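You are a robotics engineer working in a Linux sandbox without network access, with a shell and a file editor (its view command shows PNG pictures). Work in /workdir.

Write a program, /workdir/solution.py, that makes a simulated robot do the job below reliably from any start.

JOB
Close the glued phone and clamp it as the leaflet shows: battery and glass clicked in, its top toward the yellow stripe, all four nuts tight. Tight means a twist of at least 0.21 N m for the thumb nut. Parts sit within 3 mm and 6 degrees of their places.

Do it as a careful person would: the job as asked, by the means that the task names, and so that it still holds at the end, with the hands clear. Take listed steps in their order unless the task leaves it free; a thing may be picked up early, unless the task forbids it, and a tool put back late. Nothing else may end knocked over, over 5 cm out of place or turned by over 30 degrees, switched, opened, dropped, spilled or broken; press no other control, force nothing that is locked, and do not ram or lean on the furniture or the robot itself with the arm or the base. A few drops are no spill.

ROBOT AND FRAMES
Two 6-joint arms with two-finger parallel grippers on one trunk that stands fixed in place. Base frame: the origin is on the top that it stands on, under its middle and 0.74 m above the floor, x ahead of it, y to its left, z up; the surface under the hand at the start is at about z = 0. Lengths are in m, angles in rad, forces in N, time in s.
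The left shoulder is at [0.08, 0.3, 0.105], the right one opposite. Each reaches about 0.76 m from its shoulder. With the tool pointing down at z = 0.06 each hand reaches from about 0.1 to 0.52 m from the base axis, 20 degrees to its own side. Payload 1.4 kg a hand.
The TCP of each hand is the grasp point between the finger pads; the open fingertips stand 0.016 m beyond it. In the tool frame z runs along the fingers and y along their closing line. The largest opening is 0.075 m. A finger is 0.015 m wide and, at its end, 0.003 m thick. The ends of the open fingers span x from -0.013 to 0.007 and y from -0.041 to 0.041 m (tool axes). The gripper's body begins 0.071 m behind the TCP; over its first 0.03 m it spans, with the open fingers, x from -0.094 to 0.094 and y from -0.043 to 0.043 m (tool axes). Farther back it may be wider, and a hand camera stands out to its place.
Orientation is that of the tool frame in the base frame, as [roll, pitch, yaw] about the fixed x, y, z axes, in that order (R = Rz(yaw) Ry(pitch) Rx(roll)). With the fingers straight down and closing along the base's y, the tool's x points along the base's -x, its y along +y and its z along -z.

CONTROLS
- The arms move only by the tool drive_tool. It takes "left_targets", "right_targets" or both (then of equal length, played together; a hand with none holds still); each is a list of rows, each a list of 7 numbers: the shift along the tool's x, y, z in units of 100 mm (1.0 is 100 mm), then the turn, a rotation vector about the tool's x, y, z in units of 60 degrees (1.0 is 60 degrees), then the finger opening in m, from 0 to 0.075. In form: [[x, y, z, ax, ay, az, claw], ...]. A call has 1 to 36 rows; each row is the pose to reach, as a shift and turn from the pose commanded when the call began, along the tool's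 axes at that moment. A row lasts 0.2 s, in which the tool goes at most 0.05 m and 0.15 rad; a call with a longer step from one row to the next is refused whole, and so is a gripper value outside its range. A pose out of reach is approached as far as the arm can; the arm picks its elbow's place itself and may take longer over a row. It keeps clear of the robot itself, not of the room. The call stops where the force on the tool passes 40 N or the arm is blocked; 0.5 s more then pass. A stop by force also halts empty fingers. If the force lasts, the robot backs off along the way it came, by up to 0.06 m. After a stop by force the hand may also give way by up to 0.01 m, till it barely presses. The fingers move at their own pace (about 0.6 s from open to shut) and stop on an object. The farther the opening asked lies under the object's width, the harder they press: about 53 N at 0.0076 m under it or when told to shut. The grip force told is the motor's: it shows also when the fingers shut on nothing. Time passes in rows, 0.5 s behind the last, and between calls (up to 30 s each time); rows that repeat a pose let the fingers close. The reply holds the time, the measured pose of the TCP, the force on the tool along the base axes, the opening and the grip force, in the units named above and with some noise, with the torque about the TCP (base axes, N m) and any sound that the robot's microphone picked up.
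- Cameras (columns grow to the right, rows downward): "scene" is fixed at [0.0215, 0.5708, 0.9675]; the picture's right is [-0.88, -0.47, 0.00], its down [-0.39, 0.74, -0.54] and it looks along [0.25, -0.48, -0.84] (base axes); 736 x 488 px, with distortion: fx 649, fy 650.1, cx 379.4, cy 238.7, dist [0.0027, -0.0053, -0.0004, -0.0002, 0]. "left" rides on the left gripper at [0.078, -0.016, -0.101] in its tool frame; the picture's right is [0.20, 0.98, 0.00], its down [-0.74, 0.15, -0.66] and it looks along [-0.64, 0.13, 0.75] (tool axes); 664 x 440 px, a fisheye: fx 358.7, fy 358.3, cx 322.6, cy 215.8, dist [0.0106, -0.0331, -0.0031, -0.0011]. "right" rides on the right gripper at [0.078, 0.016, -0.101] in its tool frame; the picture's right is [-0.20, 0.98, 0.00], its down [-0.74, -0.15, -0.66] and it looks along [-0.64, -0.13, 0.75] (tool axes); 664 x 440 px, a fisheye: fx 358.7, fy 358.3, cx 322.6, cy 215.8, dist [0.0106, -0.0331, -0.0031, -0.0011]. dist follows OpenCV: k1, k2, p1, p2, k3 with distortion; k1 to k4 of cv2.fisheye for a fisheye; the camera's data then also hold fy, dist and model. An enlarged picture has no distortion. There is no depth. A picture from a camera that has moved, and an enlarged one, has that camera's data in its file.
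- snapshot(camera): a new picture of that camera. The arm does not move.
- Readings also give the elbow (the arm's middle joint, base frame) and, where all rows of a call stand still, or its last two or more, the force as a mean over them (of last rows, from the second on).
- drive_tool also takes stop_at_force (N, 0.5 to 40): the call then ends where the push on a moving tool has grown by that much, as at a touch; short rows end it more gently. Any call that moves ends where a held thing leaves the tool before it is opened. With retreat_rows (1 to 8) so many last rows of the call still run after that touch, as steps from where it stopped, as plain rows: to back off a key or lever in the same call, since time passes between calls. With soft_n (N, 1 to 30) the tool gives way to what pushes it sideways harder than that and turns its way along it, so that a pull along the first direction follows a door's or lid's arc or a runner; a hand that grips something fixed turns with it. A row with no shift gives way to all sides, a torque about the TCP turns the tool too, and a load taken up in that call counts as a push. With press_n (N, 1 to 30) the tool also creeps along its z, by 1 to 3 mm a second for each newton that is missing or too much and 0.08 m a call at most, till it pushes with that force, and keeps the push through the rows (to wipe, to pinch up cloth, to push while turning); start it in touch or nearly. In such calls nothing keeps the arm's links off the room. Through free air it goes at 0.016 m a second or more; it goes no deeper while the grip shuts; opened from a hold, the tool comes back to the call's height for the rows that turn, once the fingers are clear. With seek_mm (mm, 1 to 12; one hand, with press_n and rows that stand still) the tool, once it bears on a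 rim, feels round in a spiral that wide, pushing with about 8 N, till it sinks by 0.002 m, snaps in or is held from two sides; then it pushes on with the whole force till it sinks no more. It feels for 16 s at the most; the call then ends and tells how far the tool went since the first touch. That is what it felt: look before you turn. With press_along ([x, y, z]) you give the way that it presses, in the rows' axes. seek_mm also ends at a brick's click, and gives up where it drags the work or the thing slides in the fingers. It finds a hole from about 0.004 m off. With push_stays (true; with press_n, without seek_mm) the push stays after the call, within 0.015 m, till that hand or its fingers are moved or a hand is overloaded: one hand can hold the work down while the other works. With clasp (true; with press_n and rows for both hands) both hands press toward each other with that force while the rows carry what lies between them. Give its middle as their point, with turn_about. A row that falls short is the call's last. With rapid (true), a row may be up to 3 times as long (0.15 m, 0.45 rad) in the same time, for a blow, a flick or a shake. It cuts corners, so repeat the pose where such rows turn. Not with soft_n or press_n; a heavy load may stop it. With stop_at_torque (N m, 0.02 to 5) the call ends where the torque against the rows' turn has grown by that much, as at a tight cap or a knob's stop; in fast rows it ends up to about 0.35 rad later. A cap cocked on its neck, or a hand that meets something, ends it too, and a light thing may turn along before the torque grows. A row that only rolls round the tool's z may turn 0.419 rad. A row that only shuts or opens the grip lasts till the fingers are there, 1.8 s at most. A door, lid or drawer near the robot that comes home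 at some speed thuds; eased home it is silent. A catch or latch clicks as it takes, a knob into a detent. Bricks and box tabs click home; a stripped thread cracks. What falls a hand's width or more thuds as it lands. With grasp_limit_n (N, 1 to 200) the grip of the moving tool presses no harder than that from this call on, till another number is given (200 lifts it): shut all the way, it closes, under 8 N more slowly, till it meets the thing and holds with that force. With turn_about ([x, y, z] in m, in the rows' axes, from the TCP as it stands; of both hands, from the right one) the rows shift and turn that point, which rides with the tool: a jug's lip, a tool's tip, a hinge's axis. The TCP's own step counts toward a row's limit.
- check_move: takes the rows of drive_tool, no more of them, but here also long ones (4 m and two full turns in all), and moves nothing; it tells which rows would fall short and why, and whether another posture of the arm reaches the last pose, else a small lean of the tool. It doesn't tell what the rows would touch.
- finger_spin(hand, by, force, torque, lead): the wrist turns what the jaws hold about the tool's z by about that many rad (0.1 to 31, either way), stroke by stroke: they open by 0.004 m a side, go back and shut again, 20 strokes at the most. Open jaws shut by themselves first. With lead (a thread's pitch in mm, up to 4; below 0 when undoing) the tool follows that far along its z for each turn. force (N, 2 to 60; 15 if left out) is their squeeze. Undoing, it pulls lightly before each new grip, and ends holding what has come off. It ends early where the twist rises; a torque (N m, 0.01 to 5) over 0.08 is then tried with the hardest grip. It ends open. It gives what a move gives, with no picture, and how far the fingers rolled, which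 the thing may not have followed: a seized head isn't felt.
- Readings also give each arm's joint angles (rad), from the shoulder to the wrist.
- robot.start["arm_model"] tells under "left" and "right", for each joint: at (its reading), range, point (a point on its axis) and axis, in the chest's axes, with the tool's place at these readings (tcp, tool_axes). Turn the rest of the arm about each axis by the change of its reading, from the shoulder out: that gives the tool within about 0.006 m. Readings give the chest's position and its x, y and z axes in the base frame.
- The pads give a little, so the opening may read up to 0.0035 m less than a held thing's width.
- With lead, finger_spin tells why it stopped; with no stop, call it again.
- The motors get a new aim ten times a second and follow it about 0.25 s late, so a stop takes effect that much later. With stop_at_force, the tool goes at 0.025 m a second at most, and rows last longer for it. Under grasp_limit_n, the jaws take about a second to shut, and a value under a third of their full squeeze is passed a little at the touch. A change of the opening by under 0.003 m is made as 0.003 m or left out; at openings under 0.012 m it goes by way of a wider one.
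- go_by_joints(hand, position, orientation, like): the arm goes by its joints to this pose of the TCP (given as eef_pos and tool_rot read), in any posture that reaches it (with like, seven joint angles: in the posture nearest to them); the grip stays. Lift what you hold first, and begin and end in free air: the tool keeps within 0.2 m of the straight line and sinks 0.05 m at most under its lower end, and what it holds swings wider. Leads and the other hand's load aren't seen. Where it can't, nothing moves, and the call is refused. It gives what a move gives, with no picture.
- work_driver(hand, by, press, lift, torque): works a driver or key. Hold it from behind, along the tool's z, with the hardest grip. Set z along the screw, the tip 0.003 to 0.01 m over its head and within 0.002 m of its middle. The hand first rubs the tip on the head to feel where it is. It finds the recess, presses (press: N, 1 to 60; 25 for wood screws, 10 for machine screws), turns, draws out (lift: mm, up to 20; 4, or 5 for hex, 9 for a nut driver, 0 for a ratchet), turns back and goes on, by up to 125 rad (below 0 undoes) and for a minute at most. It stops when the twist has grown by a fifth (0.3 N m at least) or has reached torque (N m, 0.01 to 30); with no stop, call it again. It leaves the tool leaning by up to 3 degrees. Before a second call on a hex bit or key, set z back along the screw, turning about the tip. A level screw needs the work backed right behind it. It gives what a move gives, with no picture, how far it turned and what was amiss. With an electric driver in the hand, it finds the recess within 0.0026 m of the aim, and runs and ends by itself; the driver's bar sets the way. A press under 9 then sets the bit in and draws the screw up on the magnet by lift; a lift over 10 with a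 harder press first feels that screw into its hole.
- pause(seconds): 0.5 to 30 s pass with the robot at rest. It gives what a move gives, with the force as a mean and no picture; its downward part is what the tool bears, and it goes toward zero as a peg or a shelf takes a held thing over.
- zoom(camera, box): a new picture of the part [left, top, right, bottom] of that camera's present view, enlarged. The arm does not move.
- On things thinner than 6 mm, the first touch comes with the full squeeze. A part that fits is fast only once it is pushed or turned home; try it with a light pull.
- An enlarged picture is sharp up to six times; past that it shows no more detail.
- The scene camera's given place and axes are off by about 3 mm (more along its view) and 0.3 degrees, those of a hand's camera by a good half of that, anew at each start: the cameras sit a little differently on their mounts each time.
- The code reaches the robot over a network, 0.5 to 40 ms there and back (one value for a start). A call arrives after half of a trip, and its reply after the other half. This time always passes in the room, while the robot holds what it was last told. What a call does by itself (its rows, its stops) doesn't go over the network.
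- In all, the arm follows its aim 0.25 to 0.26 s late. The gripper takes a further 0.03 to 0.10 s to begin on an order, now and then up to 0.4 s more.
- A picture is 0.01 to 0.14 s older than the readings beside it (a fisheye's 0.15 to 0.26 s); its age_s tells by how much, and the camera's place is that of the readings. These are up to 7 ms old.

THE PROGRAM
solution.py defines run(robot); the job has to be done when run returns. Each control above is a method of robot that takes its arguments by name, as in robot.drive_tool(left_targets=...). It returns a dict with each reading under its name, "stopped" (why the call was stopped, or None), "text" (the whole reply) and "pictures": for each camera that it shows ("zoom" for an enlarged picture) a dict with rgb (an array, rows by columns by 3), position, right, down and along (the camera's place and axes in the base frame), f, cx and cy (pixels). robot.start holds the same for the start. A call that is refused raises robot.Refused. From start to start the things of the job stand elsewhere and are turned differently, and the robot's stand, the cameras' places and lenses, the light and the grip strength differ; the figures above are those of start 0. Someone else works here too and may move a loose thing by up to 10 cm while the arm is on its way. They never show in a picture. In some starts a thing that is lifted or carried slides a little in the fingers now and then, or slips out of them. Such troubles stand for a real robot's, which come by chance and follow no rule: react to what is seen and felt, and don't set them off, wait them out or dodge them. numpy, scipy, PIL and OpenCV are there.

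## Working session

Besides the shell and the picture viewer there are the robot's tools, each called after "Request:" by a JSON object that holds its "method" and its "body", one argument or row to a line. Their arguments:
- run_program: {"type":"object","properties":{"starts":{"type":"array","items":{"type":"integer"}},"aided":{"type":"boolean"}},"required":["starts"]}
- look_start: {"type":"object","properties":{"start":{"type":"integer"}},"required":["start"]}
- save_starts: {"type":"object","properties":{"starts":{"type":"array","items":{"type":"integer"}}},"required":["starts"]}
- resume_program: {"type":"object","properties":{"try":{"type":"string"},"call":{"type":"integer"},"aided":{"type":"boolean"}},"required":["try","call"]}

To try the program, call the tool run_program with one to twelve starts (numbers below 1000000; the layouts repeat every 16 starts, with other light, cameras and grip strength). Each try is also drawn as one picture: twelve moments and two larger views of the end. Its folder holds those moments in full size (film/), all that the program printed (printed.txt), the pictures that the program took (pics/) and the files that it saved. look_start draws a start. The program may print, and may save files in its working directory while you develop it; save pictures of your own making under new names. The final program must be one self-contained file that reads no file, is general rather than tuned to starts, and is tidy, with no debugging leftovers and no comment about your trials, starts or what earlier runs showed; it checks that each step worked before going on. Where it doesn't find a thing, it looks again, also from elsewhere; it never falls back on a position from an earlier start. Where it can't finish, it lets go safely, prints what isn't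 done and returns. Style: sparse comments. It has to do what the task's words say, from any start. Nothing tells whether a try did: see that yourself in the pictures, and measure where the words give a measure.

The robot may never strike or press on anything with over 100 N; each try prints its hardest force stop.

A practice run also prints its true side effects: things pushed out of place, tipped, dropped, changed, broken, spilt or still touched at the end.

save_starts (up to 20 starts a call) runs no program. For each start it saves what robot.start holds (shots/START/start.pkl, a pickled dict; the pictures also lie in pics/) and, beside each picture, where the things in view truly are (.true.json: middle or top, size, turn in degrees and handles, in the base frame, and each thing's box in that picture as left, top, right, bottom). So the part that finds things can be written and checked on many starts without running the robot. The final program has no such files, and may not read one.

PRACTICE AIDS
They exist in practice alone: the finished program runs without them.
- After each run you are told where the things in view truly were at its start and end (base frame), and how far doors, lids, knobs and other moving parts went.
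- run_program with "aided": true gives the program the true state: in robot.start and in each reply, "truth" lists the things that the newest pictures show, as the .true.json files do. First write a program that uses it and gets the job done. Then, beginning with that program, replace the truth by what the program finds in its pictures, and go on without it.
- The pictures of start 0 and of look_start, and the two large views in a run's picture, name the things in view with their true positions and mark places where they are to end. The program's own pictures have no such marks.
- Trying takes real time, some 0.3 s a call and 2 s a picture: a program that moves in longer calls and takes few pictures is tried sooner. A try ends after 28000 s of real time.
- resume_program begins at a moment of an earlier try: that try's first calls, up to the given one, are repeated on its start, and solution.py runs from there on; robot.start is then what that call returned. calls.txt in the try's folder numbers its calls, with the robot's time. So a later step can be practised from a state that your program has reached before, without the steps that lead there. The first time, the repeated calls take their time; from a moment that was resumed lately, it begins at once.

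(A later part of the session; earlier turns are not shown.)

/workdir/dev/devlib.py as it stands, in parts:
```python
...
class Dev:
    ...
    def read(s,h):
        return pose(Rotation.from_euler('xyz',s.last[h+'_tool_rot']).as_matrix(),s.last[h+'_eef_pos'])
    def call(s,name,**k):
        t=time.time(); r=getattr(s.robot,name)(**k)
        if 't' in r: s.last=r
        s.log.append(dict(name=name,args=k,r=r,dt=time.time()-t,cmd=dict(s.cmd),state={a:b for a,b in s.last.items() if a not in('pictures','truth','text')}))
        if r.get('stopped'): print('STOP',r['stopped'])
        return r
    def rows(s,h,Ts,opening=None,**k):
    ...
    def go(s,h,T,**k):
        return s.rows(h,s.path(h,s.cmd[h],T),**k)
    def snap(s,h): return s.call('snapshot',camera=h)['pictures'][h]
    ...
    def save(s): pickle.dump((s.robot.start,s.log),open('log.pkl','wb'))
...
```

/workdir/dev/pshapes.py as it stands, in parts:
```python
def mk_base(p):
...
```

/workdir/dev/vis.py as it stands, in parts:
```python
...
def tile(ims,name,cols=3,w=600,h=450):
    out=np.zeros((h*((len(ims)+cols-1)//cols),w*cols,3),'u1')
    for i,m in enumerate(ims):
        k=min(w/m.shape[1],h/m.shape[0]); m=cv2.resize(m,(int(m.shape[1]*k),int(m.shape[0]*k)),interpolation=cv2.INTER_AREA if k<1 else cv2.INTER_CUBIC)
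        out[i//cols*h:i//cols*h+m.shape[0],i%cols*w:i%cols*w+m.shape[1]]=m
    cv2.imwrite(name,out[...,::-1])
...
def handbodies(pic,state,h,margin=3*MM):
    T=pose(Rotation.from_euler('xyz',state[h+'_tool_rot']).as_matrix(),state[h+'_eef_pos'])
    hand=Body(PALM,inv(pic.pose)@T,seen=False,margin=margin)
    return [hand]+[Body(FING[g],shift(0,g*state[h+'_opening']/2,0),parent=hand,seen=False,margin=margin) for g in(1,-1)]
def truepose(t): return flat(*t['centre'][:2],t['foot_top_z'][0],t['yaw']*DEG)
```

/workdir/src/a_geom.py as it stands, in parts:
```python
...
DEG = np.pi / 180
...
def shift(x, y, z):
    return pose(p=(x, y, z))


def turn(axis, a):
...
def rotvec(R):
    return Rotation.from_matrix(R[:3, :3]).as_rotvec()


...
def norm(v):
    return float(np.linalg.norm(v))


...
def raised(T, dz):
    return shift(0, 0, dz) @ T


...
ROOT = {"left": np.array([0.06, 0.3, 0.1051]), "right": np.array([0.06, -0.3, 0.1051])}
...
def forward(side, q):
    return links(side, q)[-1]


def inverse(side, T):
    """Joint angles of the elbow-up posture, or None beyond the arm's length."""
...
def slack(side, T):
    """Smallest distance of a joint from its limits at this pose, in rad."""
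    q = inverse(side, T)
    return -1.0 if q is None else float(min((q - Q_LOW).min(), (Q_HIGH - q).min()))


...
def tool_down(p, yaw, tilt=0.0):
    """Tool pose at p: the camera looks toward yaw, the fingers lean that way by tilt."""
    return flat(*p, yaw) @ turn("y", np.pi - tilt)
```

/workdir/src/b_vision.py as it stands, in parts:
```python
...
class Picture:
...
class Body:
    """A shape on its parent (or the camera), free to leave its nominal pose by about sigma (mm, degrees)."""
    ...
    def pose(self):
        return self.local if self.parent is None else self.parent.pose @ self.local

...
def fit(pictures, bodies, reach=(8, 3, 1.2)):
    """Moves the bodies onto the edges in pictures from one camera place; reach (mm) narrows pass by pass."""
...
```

```bash
cd /workdir && cat dev/t5.py dev/t7.py solution.py; ls start0/pics pics; cat shots/0/pics/000_scene.true.json | head -60
```

```text
exec(open('/workdir/dev/vis.py').read()); exec(open('/workdir/dev/pshapes.py').read())
import collections,sys
D=collections.defaultdict(list)
for s in (2,4,3):
    st,log=pickle.load(open(f'runs/006_start{s}/log.pkl','rb'))
    for l in log:
        if 'what' in l and l['name']=='zoom' and l['what']['name'] in MK and l['what']['tilt']==0 :
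            D[MK[l['what']['name']]].append((l['args']['camera'],Picture(l['r']['pictures']['zoom']),l['what'],l['state']))
ims=[]
for n in sys.argv[1:]:
    mk,p=globals()['mk_'+n],dict(globals()['P_'+n]); sh=mk(p); V=[]
    for cam,pic,t,state in D[n]:
        ex=[] if cam=='scene' else handbodies(pic,state,cam)
        best=None
        for dx,dy in[(0,0)]+[(6*np.cos(a),6*np.sin(a)) for a in np.arange(6)]:
          for yw in ((0,15) if n=='nut' else (0,)):
            b=Body(sh,inv(pic.pose)@shift(dx*MM,dy*MM,0)@truepose(t)@turn('z',yw*DEG),[8,8,5]+[3,3,0 if n=='sleeve' else 5] if cam!='scene' else [4,4,3,.3,.3,2])
            fit([pic],[b]+ex,(14,6,3,1.2))
            if best is None or b.matched>best.matched: best=b
          if best.support>0.85: break
        if best.support>0.55: V.append((pic,best,ex))
        print(n,cam,round(best.support,2),end='; ')
    print()
    keys=list(p)
    for it in range(6):
        sh=mk(p); sh2=[mk({**p,k:p[k]+1e-3}) for k in keys]
        A=np.eye(len(keys))*0.3; bb=np.zeros(len(keys)); rms=[]
        for pic,b,ex in V:
            b.shape=sh; fit([pic],[b]+ex,(1.5,1.0)); e=Edges(pic,[b]+ex)
            o,s=e.search(5*e.pixel); sp=(2 if it<3 else 0.8)*e.pixel; w=s*np.exp(-.5*(o/sp)**2); r=(w*o).sum(1)/(w.sum(1)+1e-9); w=w.sum(1)/(w.sum(1)+.15)/e.pixel**2*e.weight
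            T=b.pose; eye=inv(T)[:3,3]; f0=sh.facing(eye)[:,0]; X=apply(T,f0)
            idx=np.argmin(((e.X[:,None]-X[None])**2).sum(2),1)
            Js=[]
            for s2 in sh2:
                f1=s2.facing(eye)[:,0]
                Js.append((e.gain*((f1-f0)[idx]@T[:3,:3].T)).sum(1)/1e-3 if len(f1)==len(f0) else 0*r)
            Js=np.array(Js).T; Jp=e.jacobian([b]+ex,[np.arange((b.sigma>0).sum())]+[np.arange(0)]*len(ex))
            Hpp=Jp.T@(Jp*w[:,None])+np.eye(Jp.shape[1])*2; Hps=Jp.T@(Js*w[:,None]); K=np.linalg.solve(Hpp,Hps)
            A+=Js.T@(Js*w[:,None])-Hps.T@K; bb+=Js.T@(w*r)-K.T@(Jp.T@(w*r)-2*(b.delta/np.maximum(b.sigma,1e-9))[b.sigma>0])
        d=np.linalg.solve(A,bb)
        for k,v in zip(keys,d): p[k]+=v
    print({k:round(float(v),2) for k,v in p.items()},[round(b.support,2) for _,b,_ in V])
    ims+=[draw(pic,[b]+ex,2,True) for pic,b,ex in (V[:1]+V[2:3]+V[-1:])]
tile(ims,'pics/a.png')
exec(open('/workdir/dev/vis.py').read()); exec(open('/workdir/dev/pshapes.py').read())
sh=mk_base(P_base); out={}
np.set_printoptions(precision=2,suppress=True,linewidth=200)
for s in (12,13,14,8,10,6,28,29):
    st,log=pickle.load(open(f'runs/005_start{s}/log.pkl','rb'))
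    B=truepose([t for t in st['truth'] if t['name']=='clamp base'][0])
    for h in('left','right'):
        O=[]; last=np.zeros(6); prevq=None
        for i,l in enumerate(log):
            if l['name']=='snapshot' and l['args']['camera']==h:
                pic=Picture(l['r']['pictures'][h]); ex=handbodies(pic,l['state'],h)
                T=pic.pose@ex[0].pose; best=None
                for tr in range(12):
                    w=Body(None,ex[0].pose,[8,8,8,3,3,3]); b=Body(sh,inv(T)@B,parent=w)
                    if tr: w.delta=np.random.randn(6)*w.sigma*0.6
                    fit([pic],[w,b]+ex,(20,10,4,1.5,1.2))
                    if best is None or b.matched>best[1].matched: best=(w,b)
                    if b.support>0.85: break
                w,b=best
                Tt=B@inv(b.pose)@ex[0].pose
                O.append((T,Tt,b.support,np.sqrt(np.diag(w.cov)),l['cmd'][h],inv(T)@pic.pose,l['state'][h+'_wrist_force'],l['state'][h+'_wrist_torque']))
                if s in(13,): print(h,round(b.support,2),'q',inverse(h,T),'dp',(Tt[:3,3]-T[:3,3])*1e3,'dr',rotvec(Tt@inv(T))/DEG,'dq',(inverse(h,Tt)-inverse(h,T))/DEG)
        out[s,h]=O; print(s,h,np.array([o[2] for o in O]))
pickle.dump(out,open('dev/cal.pkl','wb'))
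exec(open('/workdir/dev/devlib.py').read())
def run(robot):
    d=Dev(robot); rng=np.random.default_rng(1)
    for h in d.cmd: d.go(h,park(h))
    sc=d.snap('scene'); truth=d.log[-1]['r']['truth']
    seen=set()
    for t in truth:
        if t['name'] in('thumb nut','stop sleeve') and t['name'] in seen: continue
        seen.add(t['name'])
        uv=proj(sc,t['centre'])[0]
        if not(0<uv[0]<736 and 0<uv[1]<488): continue
        d.zoom('scene',boxat(uv,150 if 'base' in t['name'] else 120,736,488)); d.log[-1]['what']=t
    seen=set()
    for h in d.cmd:
      for t in truth:
        c=np.array(t['centre']); az=np.arctan2(*(c-ROOT[h])[1::-1])
        if t['name'] in seen or 'board' in t['name']: continue
        Ts=[]
        for dy in(-70,0,70):
            yaw=az+dy*DEG
            z=0.1 if 'base' in t['name'] else 0.085
            for tilt in (0,5,10,15):
                p=c+0.0*np.array([np.cos(yaw),np.sin(yaw),0]); p[2]=z
                T=shift(*p)@turn('z',az)@turn('y',-tilt*DEG)@turn('z',-az)@tool_down((0,0,0),yaw)
                if slack(h,T)>0.02 and p[0]<0.5 and p[1]<0.36 and 0.2<norm((c-ROOT[h])[:2]) and (p[1]>0)==(h=='left'): Ts.append(T); break
        if len(Ts)<3: continue
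        seen.add(t['name'])
        for T in Ts:
            d.go(h,T); p=d.snap(h); d.log[-1]['what']=t
            uv=proj(p,c)[0]
            d.zoom(h,boxat(uv,{'thumb nut':130,'stop sleeve':130,'end cradle':220,'clamp base':450}.get(t['name'],330),664,440)); d.log[-1]['what']=t
      d.go(h,park(h))
    h='right'
    d.go(h,tool_down((0.3,-0.2,0.12),0))
    for o in(0.075,0.058,0.034,0.02,0.0):
        d.rows(h,[d.cmd[h]]*3,opening=o); d.snap(h); d.log[-1]['what']={'name':'fingers'}
        uv=proj(sc,d.read(h)[:3,3]+[0,0,0.04])[0]
        if o in(0.075,0.02): d.zoom('scene',boxat(uv,200,736,488)); d.log[-1]['what']={'name':'fingers'}
    d.save()
pics:
a.png
b.png
c.png
d.png
l1.png
l2.png
m0.png
m1.png
m2.png
m3.png

start0/pics:
000_left.json
000_left.png
000_right.json
000_right.png
000_scene.json
000_scene.png
{"time_s": 0.0, "things": [{"name": "clamp base", "centre": [0.376, 0.03, 0.03], "size": [0.19, 0.14, 0.06], "yaw": -90.0, "tilt": 0, "foot_top_z": [0.0, 0.061], "box": [303, 173, 405, 283]}, {"name": "end cradle", "centre": [0.496, 0.082, 0.011], "size": [0.044, 0.072, 0.022], "yaw": 13.0, "tilt": 0, "foot_top_z": [0.0, 0.023], "box": [262, 200, 292, 220]}, {"name": "end cradle", "centre": [0.222, 0.094, 0.011], "size": [0.044, 0.072, 0.022], "yaw": -105.0, "tilt": 0, "foot_top_z": [0.0, 0.023], "box": [400, 266, 433, 316]}, {"name": "stop sleeve", "centre": [0.36, 0.38, 0.014], "size": [0.02, 0.02, 0.028], "yaw": 50.0, "tilt": 0, "foot_top_z": [0.0, 0.028], "box": [232, 391, 249, 411]}, {"name": "stop sleeve", "centre": [0.472, 0.464, 0.014], "size": [0.02, 0.02, 0.028], "yaw": 61.0, "tilt": 0, "foot_top_z": [0.0, 0.028], "box": [136, 406, 156, 425]}, {"name": "stop sleeve", "centre": [0.255, -0.178, 0.014], "size": [0.02, 0.02, 0.028], "yaw": -89.0, "tilt":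 0, "foot_top_z": [0.0, 0.028], "box": [451, 159, 464, 177]}, {"name": "stop sleeve", "centre": [0.178, -0.176, 0.014], "size": [0.02, 0.02, 0.028], "yaw": 157.0, "tilt": 0, "foot_top_z": [0.0, 0.028], "box": [488, 176, 502, 193]}, {"name": "clamp bar", "centre": [0.601, 0.401, 0.005], "size": [0.02, 0.134, 0.01], "yaw": -67.0, "tilt": 0, "foot_top_z": [0.0, 0.01], "box": [65, 335, 152, 355]}, {"name": "clamp bar", "centre": [0.368, -0.428, 0.005], "size": [0.02, 0.134, 0.01], "yaw": -69.0, "tilt": 0, "foot_top_z": [0.0, 0.01], "box": [424, 62, 488, 77]}, {"name": "glued phone", "centre": [0.408, 0.26, 0.016], "size": [0.128, 0.058, 0.007], "yaw": -88.0, "tilt": 0, "foot_top_z": [0.012, 0.019], "box": [223, 289, 289, 363]}, {"name": "pressure pad", "centre": [0.516, -0.329, 0.013], "size": [0.127, 0.057, 0.026], "yaw": -178.0, "tilt": 0, "foot_top_z": [0.0, 0.026], "box": [341, 58, 404, 95]}, {"name": "thumb nut", "centre": [0.201, 0.297, 0.008], "size": [0.028, 0.028, 0.015], "yaw": 78.0, "tilt": 0, "foot_top_z": [0.0, 0.015], "box": [351, 392, 369, 412]}, {"name": "thumb nut", "centre": [0.152, -0.008, 0.008], "size": [0.028, 0.028, 0.015], "yaw": 117.0, "tilt": 0, "foot_top_z": [0.0, 0.015], "box": [463, 253, 479, 269]}, {"name": "thumb nut", "centre": [0.484, -0.071, 0.008], "size": [0.028, 0.028, 0.015], "yaw": -132.0, "tilt": 0, "foot_top_z": [0.0, 0.015], "box": [315, 158, 330, 173]}, {"name": "thumb nut", "centre": [0.259, -0.104, 0.008], "size": [0.028, 0.028, 0.015], "yaw": -29.0, "tilt": 0, "foot_top_z": [0.0, 0.015], "box": [431, 189, 446, 205]}, {"name": "slim battery pack", "centre": [0.396, -0.199, 0.014], "size": [0.078, 0.034, 0.004], "yaw": -92.0, "tilt": 0, "foot_top_z": [0.012, 0.016], "box": [378, 118, 412, 152]}]}
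```

View /workdir/start0/pics/000_scene.png

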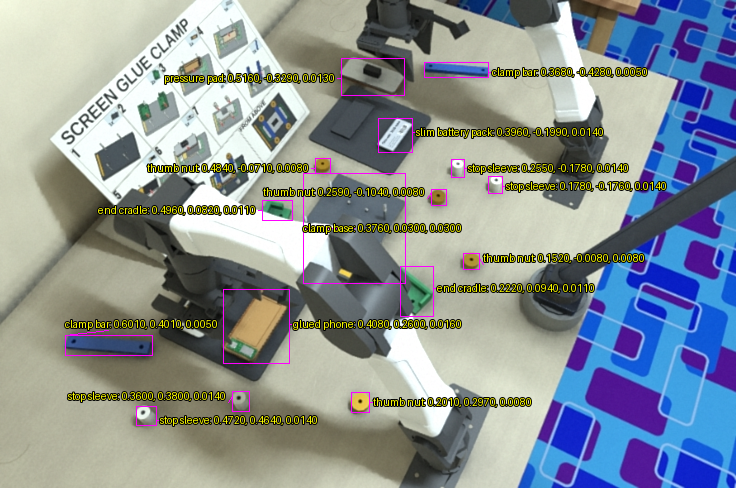

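```bash
cd /workdir && cat > dev/layouts.py <<'EOF'
exec(open('/workdir/src/a_geom.py').read())
import json,glob,pickle
def things(s):
    out=[]
    for f in sorted(glob.glob(f'/workdir/shots/{s}/pics/*.true.json')):
        for t in json.load(open(f))['things']:
            if not any(o['name']==t['name'] and norm(np.array(o['centre'])-t['centre'])<0.004 for o in out): out.append(t)
    return out
if __name__=='__main__':
  for s in range(16):
    print('==',s)
    line=[]
    for t in sorted(things(s),key=lambda t:t['name']):
        c=np.array(t['centre']); rl=norm((c-ROOT['left'])[:2]); rr=norm((c-ROOT['right'])[:2])
        n=t['name'].split()[-1] if 'battery' not in t['name'] else 'batt'
        line.append(f"{n}({c[0]*1000:.0f},{c[1]*1000:.0f}"+(f",{t['yaw']:.0f}°" if n not in('nut','sleeve') else '')+(f",t{t['tilt']}" if t['tilt'] else '')+f"|{rl*100:.0f}/{rr*100:.0f})")
    print(' '.join(line))
EOF
python3 dev/layouts.py
```

```text
== 0
bar(601,401,-67°|55/89) bar(368,-428,-69°|79/33) base(376,30,-90°|42/46) cradle(496,82,13°|49/58) cradle(222,94,-105°|26/43) phone(408,260,-88°|35/66) pad(516,-329,-178°|78/46) batt(396,-199,-92°|60/35) sleeve(360,380|31/74) sleeve(472,464|44/87) sleeve(255,-178|52/23) sleeve(178,-176|49/17) nut(201,297|14/61) nut(152,-8|32/31) nut(484,-71|56/48) nut(259,-104|45/28)
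== 1
bar(429,275,-119°|37/68) bar(293,-438,22°|77/27) base(390,-139,9°|55/37) cradle(183,253,-154°|13/57) cradle(175,-378,-64°|69/14) phone(308,63,-79°|34/44) pad(495,-511,-146°|92/48) batt(403,-354,-90°|74/35) sleeve(126,-134|44/18) sleeve(315,357|26/70) sleeve(210,-219|54/17) sleeve(223,-490|81/25) nut(195,-139|46/21) nut(181,57|27/38) nut(274,-292|63/21) nut(146,-208|52/13)
== 2
bar(480,381,37°|43/80) bar(320,-416,-90°|76/28) base(438,-102,163°|55/43) cradle(234,33,-168°|32/38) cradle(154,-151,-80°|46/18) glass(486,157,-89°|45/62) phone(390,155,-89°|36/56) pad(435,-486,34°|87/42) batt(378,-303,-89°|68/32) sleeve(374,26|42/45) sleeve(610,271|55/79) sleeve(127,-396|70/12) nut(279,-192|54/24) nut(264,212|22/55) nut(174,-309|62/11) nut(172,-507|81/24)
== 3
bar(297,558,155°|35/89) bar(167,-179,-41°|49/16) base(409,11,7°|45/47) cradle(203,437,-5°|20/75) cradle(253,177,122°|23/51) phone(384,262,-92°|33/65) pad(429,-412,-113°|80/39) batt(400,-234,-81°|63/35) sleeve(365,430|33/79) sleeve(456,427|42/83) sleeve(292,-407|74/26) sleeve(226,-308|63/17) nut(264,-81|43/30) nut(433,127|41/57) nut(201,99|25/42) nut(279,-331|67/22)
== 4
bar(364,292,54°|30/67) bar(94,-487,-152°|79/19) base(406,-150,-94°|57/38) cradle(203,-44,24°|37/29) cradle(232,-455,168°|77/23) glass(508,61,-92°|51/58) phone(412,65,-92°|42/51) pad(345,-495,-69°,t3|84/35) batt(368,-373,-88°|74/32) sleeve(219,-227|55/17) sleeve(240,38|32/38) sleeve(227,-352|67/17) nut(264,-174|52/24) nut(316,8|39/40) nut(429,-632|100/50) nut(292,-252|60/24)
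== 5
bar(104,-128,-141°|43/18) bar(513,-624,73°|103/56) base(326,-245,-94°|61/27) cradle(123,56,-177°|25/36) cradle(165,-532,106°|84/25) glass(398,-3,-92°|45/45) phone(302,0,-92°|39/39) pad(423,-546,-76°,t11|92/44) batt(342,-481,-82°|83/34) sleeve(301,152|28/51) sleeve(223,103|26/43) sleeve(261,-641|96/40) nut(454,-217|65/40) nut(311,229|26/59) nut(200,-324|64/14) nut(350,-717|106/51)
== 6
bar(288,458,-131°|28/79) bar(356,-318,-93°|69/30) base(376,52,-166°|40/47) cradle(140,-18,-85°|33/29) cradle(260,-117,-11°|46/27) phone(413,265,-90°|35/67) pad(339,-319,-135°|68/28) batt(403,-170,-93°|58/37) sleeve(159,56|26/37) sleeve(295,217|25/57) sleeve(181,-192|51/16) sleeve(487,-363|79/43) nut(439,447|41/84) nut(196,226|15/54) nut(532,-18|57/55) nut(256,-246|58/20)
== 7
bar(385,402,-168°|34/77) bar(432,-550,-119°|93/45) base(429,-43,19°|50/45) cradle(194,-111,108°|43/23) cradle(250,-269,-14°|60/19) glass(509,165,-90°|47/65) phone(413,165,-90°|38/58) board(435,-306,-91°|71/38) pad(460,-241,-75°,t9|67/40) batt(380,-305,-91°|68/32) sleeve(149,233|11/54) sleeve(178,-426|74/17) nut(559,319|50/80) nut(274,234|22/58) nut(162,-289|60/10) nut(280,-387|72/24)
== 8
bar(411,372,28°|36/76) bar(213,-454,56°|77/22) base(205,-69,-159°|40/27) cradle(231,159,90°|22/49) cradle(198,-332,-123°|65/14) phone(415,172,-90°|38/59) pad(501,-20,-90°|54/52) batt(379,-307,-93°|69/32) sleeve(275,347|22/68) sleeve(231,91|27/43) sleeve(323,-476|82/32) sleeve(205,-202|52/18) nut(354,24|40/44) nut(368,-94|50/37) nut(428,-45|50/45) nut(473,-502|90/46)
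== 9
bar(443,239,-130°|39/66) bar(379,-634,-91°|99/46) base(418,-183,5°|60/38) cradle(151,64,-72°|25/38) cradle(228,-306,-72°|63/17) phone(379,3,-76°|44/44) pad(251,-431,-34°|76/23) batt(385,-430,-98°|80/35) sleeve(281,96|30/45) sleeve(224,241|17/57) sleeve(172,-56|37/27) sleeve(250,-229|56/20) nut(242,-133|47/25) nut(100,130|17/43) nut(96,-453|75/16) nut(167,-529|84/25)
== 10
bar(427,502,80°|42/88) bar(354,-447,39°|80/33) base(358,23,-86°|41/44) cradle(250,166,98°|23/50) cradle(515,3,117°|54/55) phone(392,267,-87°|33/66) pad(291,-395,-91°,t15|73/25) batt(393,-191,-98°|59/35) sleeve(130,240|9/54) sleeve(464,98|45/57) sleeve(242,81|28/42) sleeve(221,-236|56/17) nut(196,317|14/63) nut(262,290|20/62) nut(233,23|33/37) nut(167,-30|35/29)
== 11
bar(281,246,180°|23/59) bar(132,-413,167°|72/13) base(388,-176,-56°|58/35) cradle(171,-98,112°|41/23) cradle(185,-541,-90°|85/27) glass(494,46,-88°|50/56) phone(398,43,-88°|42/48) pad(490,-519,-90°,t6|93/48) batt(377,-432,-84°|80/34) sleeve(237,-34|38/32) sleeve(383,262|33/65) sleeve(284,-498|83/30) sleeve(268,-343|68/21) nut(543,192|49/69) nut(211,118|24/44) nut(203,-360|68/16)
== 12
bar(252,115,174°|27/46) bar(341,-584,96°|93/40) base(317,-124,0°|50/31) cradle(470,-97,-34°|57/46) cradle(477,-212,-9°|66/43) phone(363,91,-89°|37/49) pad(376,-484,-82°,t6|85/37) batt(263,-354,-102°|68/21) sleeve(263,-8|37/36) sleeve(182,67|26/39) sleeve(177,-233|55/13) sleeve(226,-584|90/33) nut(81,-137|44/16) nut(179,218|14/53) nut(319,-685|102/46) nut(92,-513|81/22)
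== 13
bar(434,376,-97°|38/77) bar(371,-441,85°|80/34) base(328,17,19°|39/42) cradle(165,409,81°|15/72) cradle(149,-315,170°|62/9) phone(388,250,-99°|33/64) pad(474,-405,-20°|82/43) batt(377,-197,-87°|59/33) sleeve(168,-86|40/24) sleeve(491,15|52/53) sleeve(474,-43|54/49) sleeve(116,-113|42/20) nut(223,276|16/60) nut(312,471|30/81) nut(310,-341|69/25) nut(233,-163|49/22)
== 14
bar(239,299,0°|18/63) bar(485,-276,-116°|72/43) base(372,115,85°|36/52) cradle(236,134,-64°|24/47) cradle(300,-52,-94°|43/35) phone(370,366,-77°|32/73) pad(320,-196,162°,t4|56/28) batt(406,-105,-90°|53/40) sleeve(479,569|50/96) sleeve(398,535|41/90) sleeve(191,-116|44/23) sleeve(245,59|30/40) nut(497,89|49/59) nut(185,451|20/76) nut(122,-26|33/28) nut(220,-318|64/16)
== 15
bar(487,330,104°|43/76) bar(258,-520,55°|84/30) base(403,-57,126°|50/42) cradle(157,-73,156°|39/25) cradle(236,-338,110°|66/18) phone(413,165,-90°|38/58) pad(438,-458,-20°|85/41) batt(359,-276,-90°|65/30) sleeve(232,143|23/48) sleeve(271,275|21/61) sleeve(244,-21|37/33) sleeve(221,-155|48/22) nut(151,272|10/58) nut(220,305|16/63) nut(323,-403|75/28) nut(265,-223|56/22)
```

```bash
cd /workdir && cat > solution.py <<'EOF'
exec(open('/workdir/dev/devlib.py').read())
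def run(robot):
    d=Dev(robot); rng=np.random.default_rng(1)
    b=[t for t in robot.start['truth'] if t['name']=='clamp base'][0]; c=np.array(b['centre'])
    h=min(ROOT,key=lambda h:norm(c-ROOT[h]))
    az=np.arctan2(*(c-ROOT[h])[1::-1])
    p=c-0.03*np.array([np.cos(az),np.sin(az),0]); p[2]=0.115
    for tilt in range(0,40,2):
        T=tool_down(p,az,tilt*DEG)
        if slack(h,T)>0.12: break
    d.go(h,raised(d.cmd[h],0.01)); d.go(h,T); q0=inverse(h,T)
    def tri(x): return 2/np.pi*np.arcsin(np.sin(2*np.pi*x))
    amp=np.array([2,1.2,1.2,2,3,3.5])*DEG; per=np.array([32,20,24,16,28,36.])
    for i in range(44):
        q=q0+amp*tri(i/per); d.rows(h,[forward(h,q)]); d.snap(h); d.log[-1]['what']='walk'
    for i in range(2):
        d.call('pause',seconds=3); d.snap(h); d.log[-1]['what']='pause'
    for i in range(16):
        Tt=shift(*(rng.normal(size=3)*0.001))@T@turn('z',rng.normal()*0.5*DEG)
        q=inverse(h,Tt); up=inverse(h,raised(Tt,0.02)); back=up-np.array([2.5,0,0,0,3,4])*DEG
        n=1 if i<8 else 3
        d.rows(h,[forward(h,back)]*2+[forward(h,back+(up-back)*(k+1)/(n+1)) for k in range(n+1)]+[forward(h,up+(q-up)*(k+1)/(n+1)) for k in range(n+1)]+[Tt])
        d.snap(h); d.log[-1]['what']='rep'
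    d.save()
EOF
```

```text
(no output)
```

Request:
{"method": "run_program", "body": {
  "starts": [8,12,14,5],
  "aided": true
}}

```text
start 8: the program ran to its end; ended at 81 s after 126 calls; force stops 0; side effects: none; picture: runs/007_start8/film.png
truly, at the start (base frame, m): clamp base middle [0.205, -0.069, 0.03], turned -159.0 degrees; end cradle middle [0.231, 0.159, 0.011], turned 90.0 degrees; end cradle middle [0.198, -0.332, 0.011], turned -123.0 degrees; stop sleeve middle [0.275, 0.347, 0.014], turned 179.0 degrees; stop sleeve middle [0.231, 0.091, 0.014], turned -67.0 degrees; stop sleeve middle [0.323, -0.476, 0.014], turned -124.0 degrees; stop sleeve middle [0.205, -0.202, 0.014], turned -96.0 degrees; clamp bar middle [0.411, 0.372, 0.005], turned 28.0 degrees; clamp bar middle [0.213, -0.454, 0.005], turned 56.0 degrees; glued phone middle [0.415, 0.172, 0.016], turned -90.0 degrees; pressure pad middle [0.501, -0.02, 0.013], turned -90.0 degrees; thumb nut middle [0.354, 0.024, 0.008], turned 29.0 degrees; thumb nut middle [0.368, -0.094, 0.008], turned -24.0 degrees; thumb nut middle [0.428, -0.045, 0.008], turned 172.0 degrees; thumb nut middle [0.473, -0.502, 0.008], turned 125.0 degrees; slim battery pack middle [0.379, -0.307, 0.014], turned -93.0 degrees
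truly, at the end (base frame, m): clamp base middle [0.205, -0.069, 0.03], turned -159.0 degrees; end cradle middle [0.231, 0.159, 0.011], turned 90.0 degrees; end cradle middle [0.198, -0.332, 0.011], turned -123.0 degrees; stop sleeve middle [0.275, 0.347, 0.014], turned 179.0 degrees; stop sleeve middle [0.231, 0.091, 0.014], turned -67.0 degrees; stop sleeve middle [0.323, -0.476, 0.014], turned -124.0 degrees; stop sleeve middle [0.205, -0.202, 0.014], turned -96.0 degrees; clamp bar middle [0.411, 0.372, 0.005], turned 28.0 degrees; clamp bar middle [0.213, -0.454, 0.005], turned 56.0 degrees; glued phone middle [0.415, 0.172, 0.016], turned -90.0 degrees; pressure pad middle [0.501, -0.02, 0.013], turned -90.0 degrees; thumb nut middle [0.354, 0.024, 0.008], turned 29.0 degrees; thumb nut middle [0.368, -0.094, 0.008], turned -24.0 degrees; thumb nut middle [0.428, -0.045, 0.008], turned 172.0 degrees; thumb nut middle [0.473, -0.502, 0.008], turned 125.0 degrees; slim battery pack middle [0.379, -0.307, 0.014], turned -93.0 degrees

start 12: the program ran to its end; ended at 80 s after 126 calls; force stops 0; side effects: none; picture: runs/007_start12/film.png
truly, at the start (base frame, m): clamp base middle [0.317, -0.124, 0.03], turned 0.0 degrees; end cradle middle [0.47, -0.097, 0.011], turned -34.0 degrees; end cradle middle [0.477, -0.212, 0.011], turned -9.0 degrees; stop sleeve middle [0.263, -0.008, 0.014], turned -9.0 degrees; stop sleeve middle [0.182, 0.067, 0.014], turned -131.0 degrees; stop sleeve middle [0.177, -0.233, 0.014], turned 94.0 degrees; stop sleeve middle [0.226, -0.584, 0.014], turned 100.0 degrees; clamp bar middle [0.252, 0.115, 0.005], turned 174.0 degrees; clamp bar middle [0.341, -0.584, 0.005], turned 96.0 degrees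; glued phone middle [0.363, 0.091, 0.016], turned -89.0 degrees; pressure pad middle [0.376, -0.484, 0.019], turned -82.0 degrees; thumb nut middle [0.081, -0.137, 0.008], turned 121.0 degrees; thumb nut middle [0.179, 0.218, 0.008], turned -131.0 degrees; thumb nut middle [0.319, -0.685, 0.008], turned 83.0 degrees; thumb nut middle [0.092, -0.513, 0.008], turned 44.0 degrees; slim battery pack middle [0.263, -0.354, 0.014], turned -102.0 degrees
truly, at the end (base frame, m): clamp base middle [0.317, -0.124, 0.03], turned 0.0 degrees; end cradle middle [0.47, -0.097, 0.011], turned -34.0 degrees; end cradle middle [0.477, -0.212, 0.011], turned -9.0 degrees; stop sleeve middle [0.263, -0.008, 0.014], turned -9.0 degrees; stop sleeve middle [0.182, 0.067, 0.014], turned -131.0 degrees; stop sleeve middle [0.177, -0.233, 0.014], turned 94.0 degrees; clamp bar middle [0.252, 0.115, 0.005], turned 174.0 degrees; glued phone middle [0.363, 0.091, 0.016], turned -89.0 degrees; pressure pad middle [0.376, -0.484, 0.019], turned -82.0 degrees; thumb nut middle [0.081, -0.137, 0.008], turned 121.0 degrees; thumb nut middle [0.179, 0.218, 0.008], turned -131.0 degrees; thumb nut middle [0.092, -0.513, 0.008], turned 44.0 degrees; slim battery pack middle [0.263, -0.354, 0.014], turned -102.0 degrees; front glass middle [0.459, 0.093, 0.014], turned -89.0 degrees; glass board middle [0.411, 0.092, 0.006], turned -89.0 degrees; pad board middle [0.316, -0.366, 0.006], turned -102.0 degrees

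start 14: the program ran to its end; ended at 82 s after 126 calls; force stops 0; side effects: none; picture: runs/007_start14/film.png
truly, at the start (base frame, m): clamp base middle [0.372, 0.115, 0.03], turned 85.0 degrees; end cradle middle [0.236, 0.134, 0.011], turned -64.0 degrees; end cradle middle [0.3, -0.052, 0.011], turned -94.0 degrees; stop sleeve middle [0.479, 0.569, 0.014], turned -5.0 degrees; stop sleeve middle [0.398, 0.535, 0.014], turned 109.0 degrees; stop sleeve middle [0.191, -0.116, 0.014], turned -32.0 degrees; stop sleeve middle [0.245, 0.059, 0.014], turned 156.0 degrees; clamp bar middle [0.239, 0.299, 0.005], turned 0.0 degrees; clamp bar middle [0.485, -0.276, 0.005], turned -116.0 degrees; glued phone middle [0.37, 0.366, 0.016], turned -77.0 degrees; pressure pad middle [0.32, -0.196, 0.016], turned 162.0 degrees; thumb nut middle [0.497, 0.089, 0.008], turned -94.0 degrees; thumb nut middle [0.185, 0.451, 0.008], turned -62.0 degrees; thumb nut middle [0.122, -0.026, 0.008], turned -52.0 degrees; thumb nut middle [0.22, -0.318, 0.008], turned -36.0 degrees; slim battery pack middle [0.406, -0.105, 0.014], turned -90.0 degrees
truly, at the end (base frame, m): clamp base middle [0.372, 0.115, 0.03], turned 85.0 degrees; end cradle middle [0.236, 0.134, 0.011], turned -64.0 degrees; end cradle middle [0.3, -0.052, 0.011], turned -94.0 degrees; stop sleeve middle [0.479, 0.569, 0.014], turned -5.0 degrees; stop sleeve middle [0.398, 0.535, 0.014], turned 109.0 degrees; stop sleeve middle [0.191, -0.116, 0.014], turned -32.0 degrees; stop sleeve middle [0.245, 0.059, 0.014], turned 156.0 degrees; clamp bar middle [0.239, 0.299, 0.005], turned 0.0 degrees; clamp bar middle [0.485, -0.276, 0.005], turned -116.0 degrees; glued phone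 middle [0.37, 0.366, 0.016], turned -77.0 degrees; pressure pad middle [0.32, -0.196, 0.016], turned 162.0 degrees; thumb nut middle [0.497, 0.089, 0.008], turned -94.0 degrees; thumb nut middle [0.122, -0.026, 0.008], turned -52.0 degrees; thumb nut middle [0.22, -0.318, 0.008], turned -36.0 degrees; slim battery pack middle [0.406, -0.105, 0.014], turned -90.0 degrees; front glass middle [0.464, 0.387, 0.014], turned -77.0 degrees

start 5: the program ran to its end; ended at 78 s after 126 calls; force stops 0; side effects: none; picture: runs/007_start5/film.png
truly, at the start (base frame, m): clamp base middle [0.326, -0.245, 0.03], turned -94.0 degrees; end cradle middle [0.123, 0.056, 0.011], turned -177.0 degrees; end cradle middle [0.165, -0.532, 0.011], turned 106.0 degrees; stop sleeve middle [0.301, 0.152, 0.014], turned -137.0 degrees; stop sleeve middle [0.223, 0.103, 0.014], turned -65.0 degrees; stop sleeve middle [0.261, -0.641, 0.014], turned -180.0 degrees; clamp bar middle [0.104, -0.128, 0.005], turned -141.0 degrees; clamp bar middle [0.513, -0.624, 0.005], turned 73.0 degrees; glued phone middle [0.302, 0.0, 0.016], turned -92.0 degrees; pressure pad middle [0.423, -0.546, 0.023], turned -76.0 degrees; thumb nut middle [0.454, -0.217, 0.008], turned -175.0 degrees; thumb nut middle [0.311, 0.229, 0.008], turned 79.0 degrees; thumb nut middle [0.2, -0.324, 0.008], turned 42.0 degrees; thumb nut middle [0.35, -0.717, 0.008], turned -9.0 degrees; slim battery pack middle [0.342, -0.481, 0.014], turned -82.0 degrees; front glass middle [0.398, -0.003, 0.014], turned -92.0 degrees
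truly, at the end (base frame, m): clamp base middle [0.326, -0.245, 0.03], turned -94.0 degrees; end cradle middle [0.123, 0.056, 0.011], turned -177.0 degrees; end cradle middle [0.165, -0.532, 0.011], turned 106.0 degrees; stop sleeve middle [0.301, 0.152, 0.014], turned -137.0 degrees; stop sleeve middle [0.223, 0.103, 0.014], turned -65.0 degrees; stop sleeve middle [0.21, -0.201, 0.014], turned 106.0 degrees; stop sleeve middle [0.261, -0.641, 0.014], turned -180.0 degrees; clamp bar middle [0.104, -0.128, 0.005], turned -141.0 degrees; clamp bar middle [0.513, -0.624, 0.005], turned 73.0 degrees; glued phone middle [0.302, 0.0, 0.016], turned -92.0 degrees; pressure pad middle [0.423, -0.546, 0.023], turned -76.0 degrees; thumb nut middle [0.454, -0.217, 0.008], turned -175.0 degrees; thumb nut middle [0.311, 0.229, 0.008], turned 79.0 degrees; thumb nut middle [0.2, -0.324, 0.008], turned 42.0 degrees; thumb nut middle [0.35, -0.717, 0.008], turned -9.0 degrees; slim battery pack middle [0.342, -0.481, 0.014], turned -82.0 degrees
```

```bash
cd /workdir && cat > dev/plot.py <<'EOF'
import numpy as np, cv2
COL=[(200,0,0),(0,130,0),(0,0,220),(200,120,0),(150,0,150),(0,150,150)]
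def plot(series,title='',w=420,h=260,dots=True,line=True):
    im=np.full((h,w,3),255,'u1'); X=np.concatenate([np.asarray(s[0],float) for s in series]); Y=np.concatenate([np.asarray(s[1],float) for s in series])
    x0,x1,y0,y1=X.min(),X.max()+1e-9,Y.min(),Y.max()+1e-9
    f=lambda x,y:(int(45+(x-x0)/(x1-x0)*(w-55)),int(h-20-(y-y0)/(y1-y0)*(h-40)))
    for y in np.linspace(y0,y1,5): cv2.line(im,f(x0,y),f(x1,y),(225,225,225)); cv2.putText(im,f'{y:.2f}',(0,f(x0,y)[1]+4),0,.38,(0,0,0),1,cv2.LINE_AA)
    for x in np.linspace(x0,x1,5): cv2.line(im,f(x,y0),f(x,y1),(225,225,225)); cv2.putText(im,f'{x:.1f}',(f(x,y0)[0]-14,h-5),0,.38,(0,0,0),1,cv2.LINE_AA)
    for k,s in enumerate(series):
        P=[f(x,y) for x,y in zip(s[0],s[1])]
        if line:
            for a,b in zip(P,P[1:]): cv2.line(im,a,b,COL[k%6],1,cv2.LINE_AA)
        if dots:
            for a in P: cv2.circle(im,a,2,COL[k%6],-1)
    cv2.putText(im,title,(50,13),0,.45,(0,0,0),1,cv2.LINE_AA); return im
EOF
cat > dev/t8.py <<'EOF'
exec(open('/workdir/dev/vis.py').read()); exec(open('/workdir/dev/pshapes.py').read()); exec(open('/workdir/dev/plot.py').read())
sh=mk_base(P_base); out={}
np.set_printoptions(precision=2,suppress=True,linewidth=200)
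ims=[]
for s in (8,12,14,5):
    st,log=pickle.load(open(f'runs/007_start{s}/log.pkl','rb'))
    B=truepose([t for t in st['truth'] if t['name']=='clamp base'][0]); O=[]; last=None
    for i,l in enumerate(log):
        if l['name']=='snapshot':
            h=l['args']['camera']
            pic=Picture(l['r']['pictures'][h]); ex=handbodies(pic,l['state'],h)
            T=pic.pose@ex[0].pose; best=None
            for tr in range(20):
                w=Body(None,ex[0].pose,[8,8,8,3,3,3]); b=Body(sh,inv(T)@B,parent=w)
                if last is not None: w.delta=last.copy()
                if tr: w.delta+=np.random.randn(6)*w.sigma*0.5
                fit([pic],[w,b]+ex,(20,10,4,1.5,1.2))
                if best is None or b.matched>best[1].matched: best=(w,b)
                if b.support>0.85: break
            w,b=best; last=w.delta
            Tt=B@inv(b.pose)@ex[0].pose
            O.append(dict(T=T,Tt=Tt,sup=b.support,cmd=l['cmd'][h],h=h,what=l['what'],f=l['state'][h+'_wrist_force'],ja=l['state'][h+'_joint angles']))
    out[s]=O; print(s,np.array([o['sup'] for o in O]).min())
    W=[o for o in O if o['what']!='rep']
    qc,qr,qt=[np.array([inverse(h,o[k]) for o in W])/DEG for k in('cmd','T','Tt')]
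    for j in range(6): ims.append(plot([(qc[:,j],qr[:,j]-qc[:,j]),(qc[:,j],qt[:,j]-qr[:,j]-np.mean(qt[:,j]-qr[:,j]))],f's{s} J{j+1} red read-cmd, green true-read ({np.mean(qt[:,j]-qr[:,j]):.1f})',330,240))
    R=[o for o in O if o['what']=='rep']
    for o in R[::2]: print('  true-cmd',(o['Tt'][:3,3]-o['cmd'][:3,3])*1e3,rotvec(o['Tt']@inv(o['cmd']))/DEG,' read-cmd',(o['T'][:3,3]-o['cmd'][:3,3])*1e3,rotvec(o['T']@inv(o['cmd']))/DEG)
pickle.dump(out,open('dev/walk.pkl','wb'))
tile(ims,'pics/a.png',6,330,240)
EOF
python3 dev/t8.py
```

```text
8 0.8704681332583625
  true-cmd [-13.16  16.65  -0.76] [ 3.68 -1.62 -2.07]  read-cmd [-0.8   0.09  1.47] [-0.11  0.37  0.05]
  true-cmd [-11.74  16.68  -1.05] [ 3.79 -1.75 -2.02]  read-cmd [0.28 0.11 0.97] [0.01 0.24 0.12]
  true-cmd [-12.88  17.39   0.34] [ 4.09 -1.81 -2.03]  read-cmd [-0.69  0.8   2.38] [0.21 0.11 0.06]
  true-cmd [-12.41  17.06  -1.67] [ 3.89 -1.49 -1.81]  read-cmd [-0.44  0.6   0.57] [0.05 0.41 0.32]
  true-cmd [-12.51  17.44   0.82] [ 4.2  -1.89 -2.12]  read-cmd [-0.57  0.77  2.95] [0.35 0.02 0.06]
  true-cmd [-11.44  15.84   0.26] [ 3.98 -1.52 -2.19]  read-cmd [ 0.18 -0.51  2.37] [ 0.1   0.38 -0.05]
  true-cmd [-11.86  16.34   1.38] [ 4.44 -1.84 -2.16]  read-cmd [-0.24 -0.28  3.48] [0.51 0.06 0.01]
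  true-cmd [-12.07  16.77   0.28] [ 4.32 -1.8  -2.14]  read-cmd [-0.07  0.43  2.35] [0.41 0.12 0.04]
12 0.7975034048772102
  true-cmd [0.37 5.66 2.52] [-0.28 -2.88 -2.2 ]  read-cmd [2.01 0.33 1.67] [0.33 0.09 0.27]
  true-cmd [-0.94  5.39  0.63] [-0.5  -2.76 -2.54]  read-cmd [0.59 0.06 0.07] [ 0.14  0.37 -0.06]
  true-cmd [-1.27  5.53  1.24] [-0.68 -2.82 -2.46]  read-cmd [0.31 0.04 0.58] [0.04 0.31 0.05]
  true-cmd [-1.54  5.5   0.4 ] [-0.3  -2.85 -2.61]  read-cmd [-0.14  0.24 -0.13] [ 0.23  0.23 -0.15]
  true-cmd [-1.35  5.04  2.25] [-0.03 -3.09 -2.32]  read-cmd [ 0.23 -0.19  1.65] [0.57 0.04 0.23]
  true-cmd [-1.18  5.54 -0.19] [-0.64 -2.92 -2.37]  read-cmd [ 0.48  0.03 -0.73] [0.01 0.15 0.11]
  true-cmd [-1.17  4.83  3.37] [-0.31 -3.25 -2.37]  read-cmd [ 0.46 -0.64  2.68] [ 0.33 -0.12  0.11]
  true-cmd [-1.92  6.04  2.32] [-0.32 -3.09 -2.44]  read-cmd [-0.56  0.47  1.55] [ 0.27 -0.02  0.02]
14 0.8693752653066066
  true-cmd [ 1.95  5.08 -1.9 ] [1.08 2.18 2.74]  read-cmd [ 0.46 -0.02  0.27] [0.32 0.15 0.07]
  true-cmd [ 1.42  6.59 -3.12] [1.18 2.31 2.99]  read-cmd [ 0.34  0.7  -0.23] [0.38 0.24 0.25]
  true-cmd [ 1.55  6.49 -2.12] [0.95 2.25 2.66]  read-cmd [0.66 0.79 0.68] [ 0.22  0.2  -0.04]
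  true-cmd [ 1.81  5.81 -3.91] [1.32 2.42 2.87]  read-cmd [ 0.62  0.19 -0.83] [0.49 0.31 0.17]
  true-cmd [ 1.71  5.04 -2.41] [1.28 2.13 2.62]  read-cmd [ 0.58 -0.74  0.45] [ 0.52  0.02 -0.03]
  true-cmd [ 0.98  6.13 -2.  ] [1.1  2.26 2.86]  read-cmd [-0.07  0.28  0.87] [0.32 0.14 0.19]
  true-cmd [ 1.61  7.42 -2.  ] [1.04 2.19 3.02]  read-cmd [0.61 1.81 0.88] [0.29 0.1  0.31]
  true-cmd [ 1.55  5.87 -1.03] [0.98 1.86 2.77]  read-cmd [0.39 0.02 1.85] [ 0.22 -0.26  0.11]
5 0.8510647886188565
  true-cmd [0.99 5.71 1.05] [ 1.42 -6.79  2.72]  read-cmd [0.63 0.05 1.67] [0.46 0.22 0.08]
  true-cmd [-0.24  5.73 -0.49] [ 1.36 -6.48  2.66]  read-cmd [-0.99  0.48  0.27] [ 0.4   0.49 -0.03]
  true-cmd [0.28 6.28 2.68] [ 1.55 -6.85  2.89]  read-cmd [-0.06  0.97  3.18] [0.65 0.14 0.31]
  true-cmd [-0.12  6.29  0.53] [ 1.06 -6.4   2.68]  read-cmd [-0.61  0.96  1.17] [0.15 0.56 0.11]
  true-cmd [0.12 5.88 2.42] [ 1.54 -6.79  2.75]  read-cmd [-0.44  0.43  3.05] [0.57 0.23 0.14]
  true-cmd [0.72 5.86 2.  ] [ 1.29 -6.95  2.69]  read-cmd [0.01 0.46 2.17] [0.37 0.08 0.14]
  true-cmd [-0.09  6.04  2.51] [ 1.31 -7.03  2.61]  read-cmd [-0.32  0.68  2.68] [ 0.35 -0.1   0.09]
  true-cmd [0.13 6.58 2.9 ] [ 1.36 -7.08  2.56]  read-cmd [-0.14  0.89  3.55] [ 0.39 -0.03 -0.06]
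```

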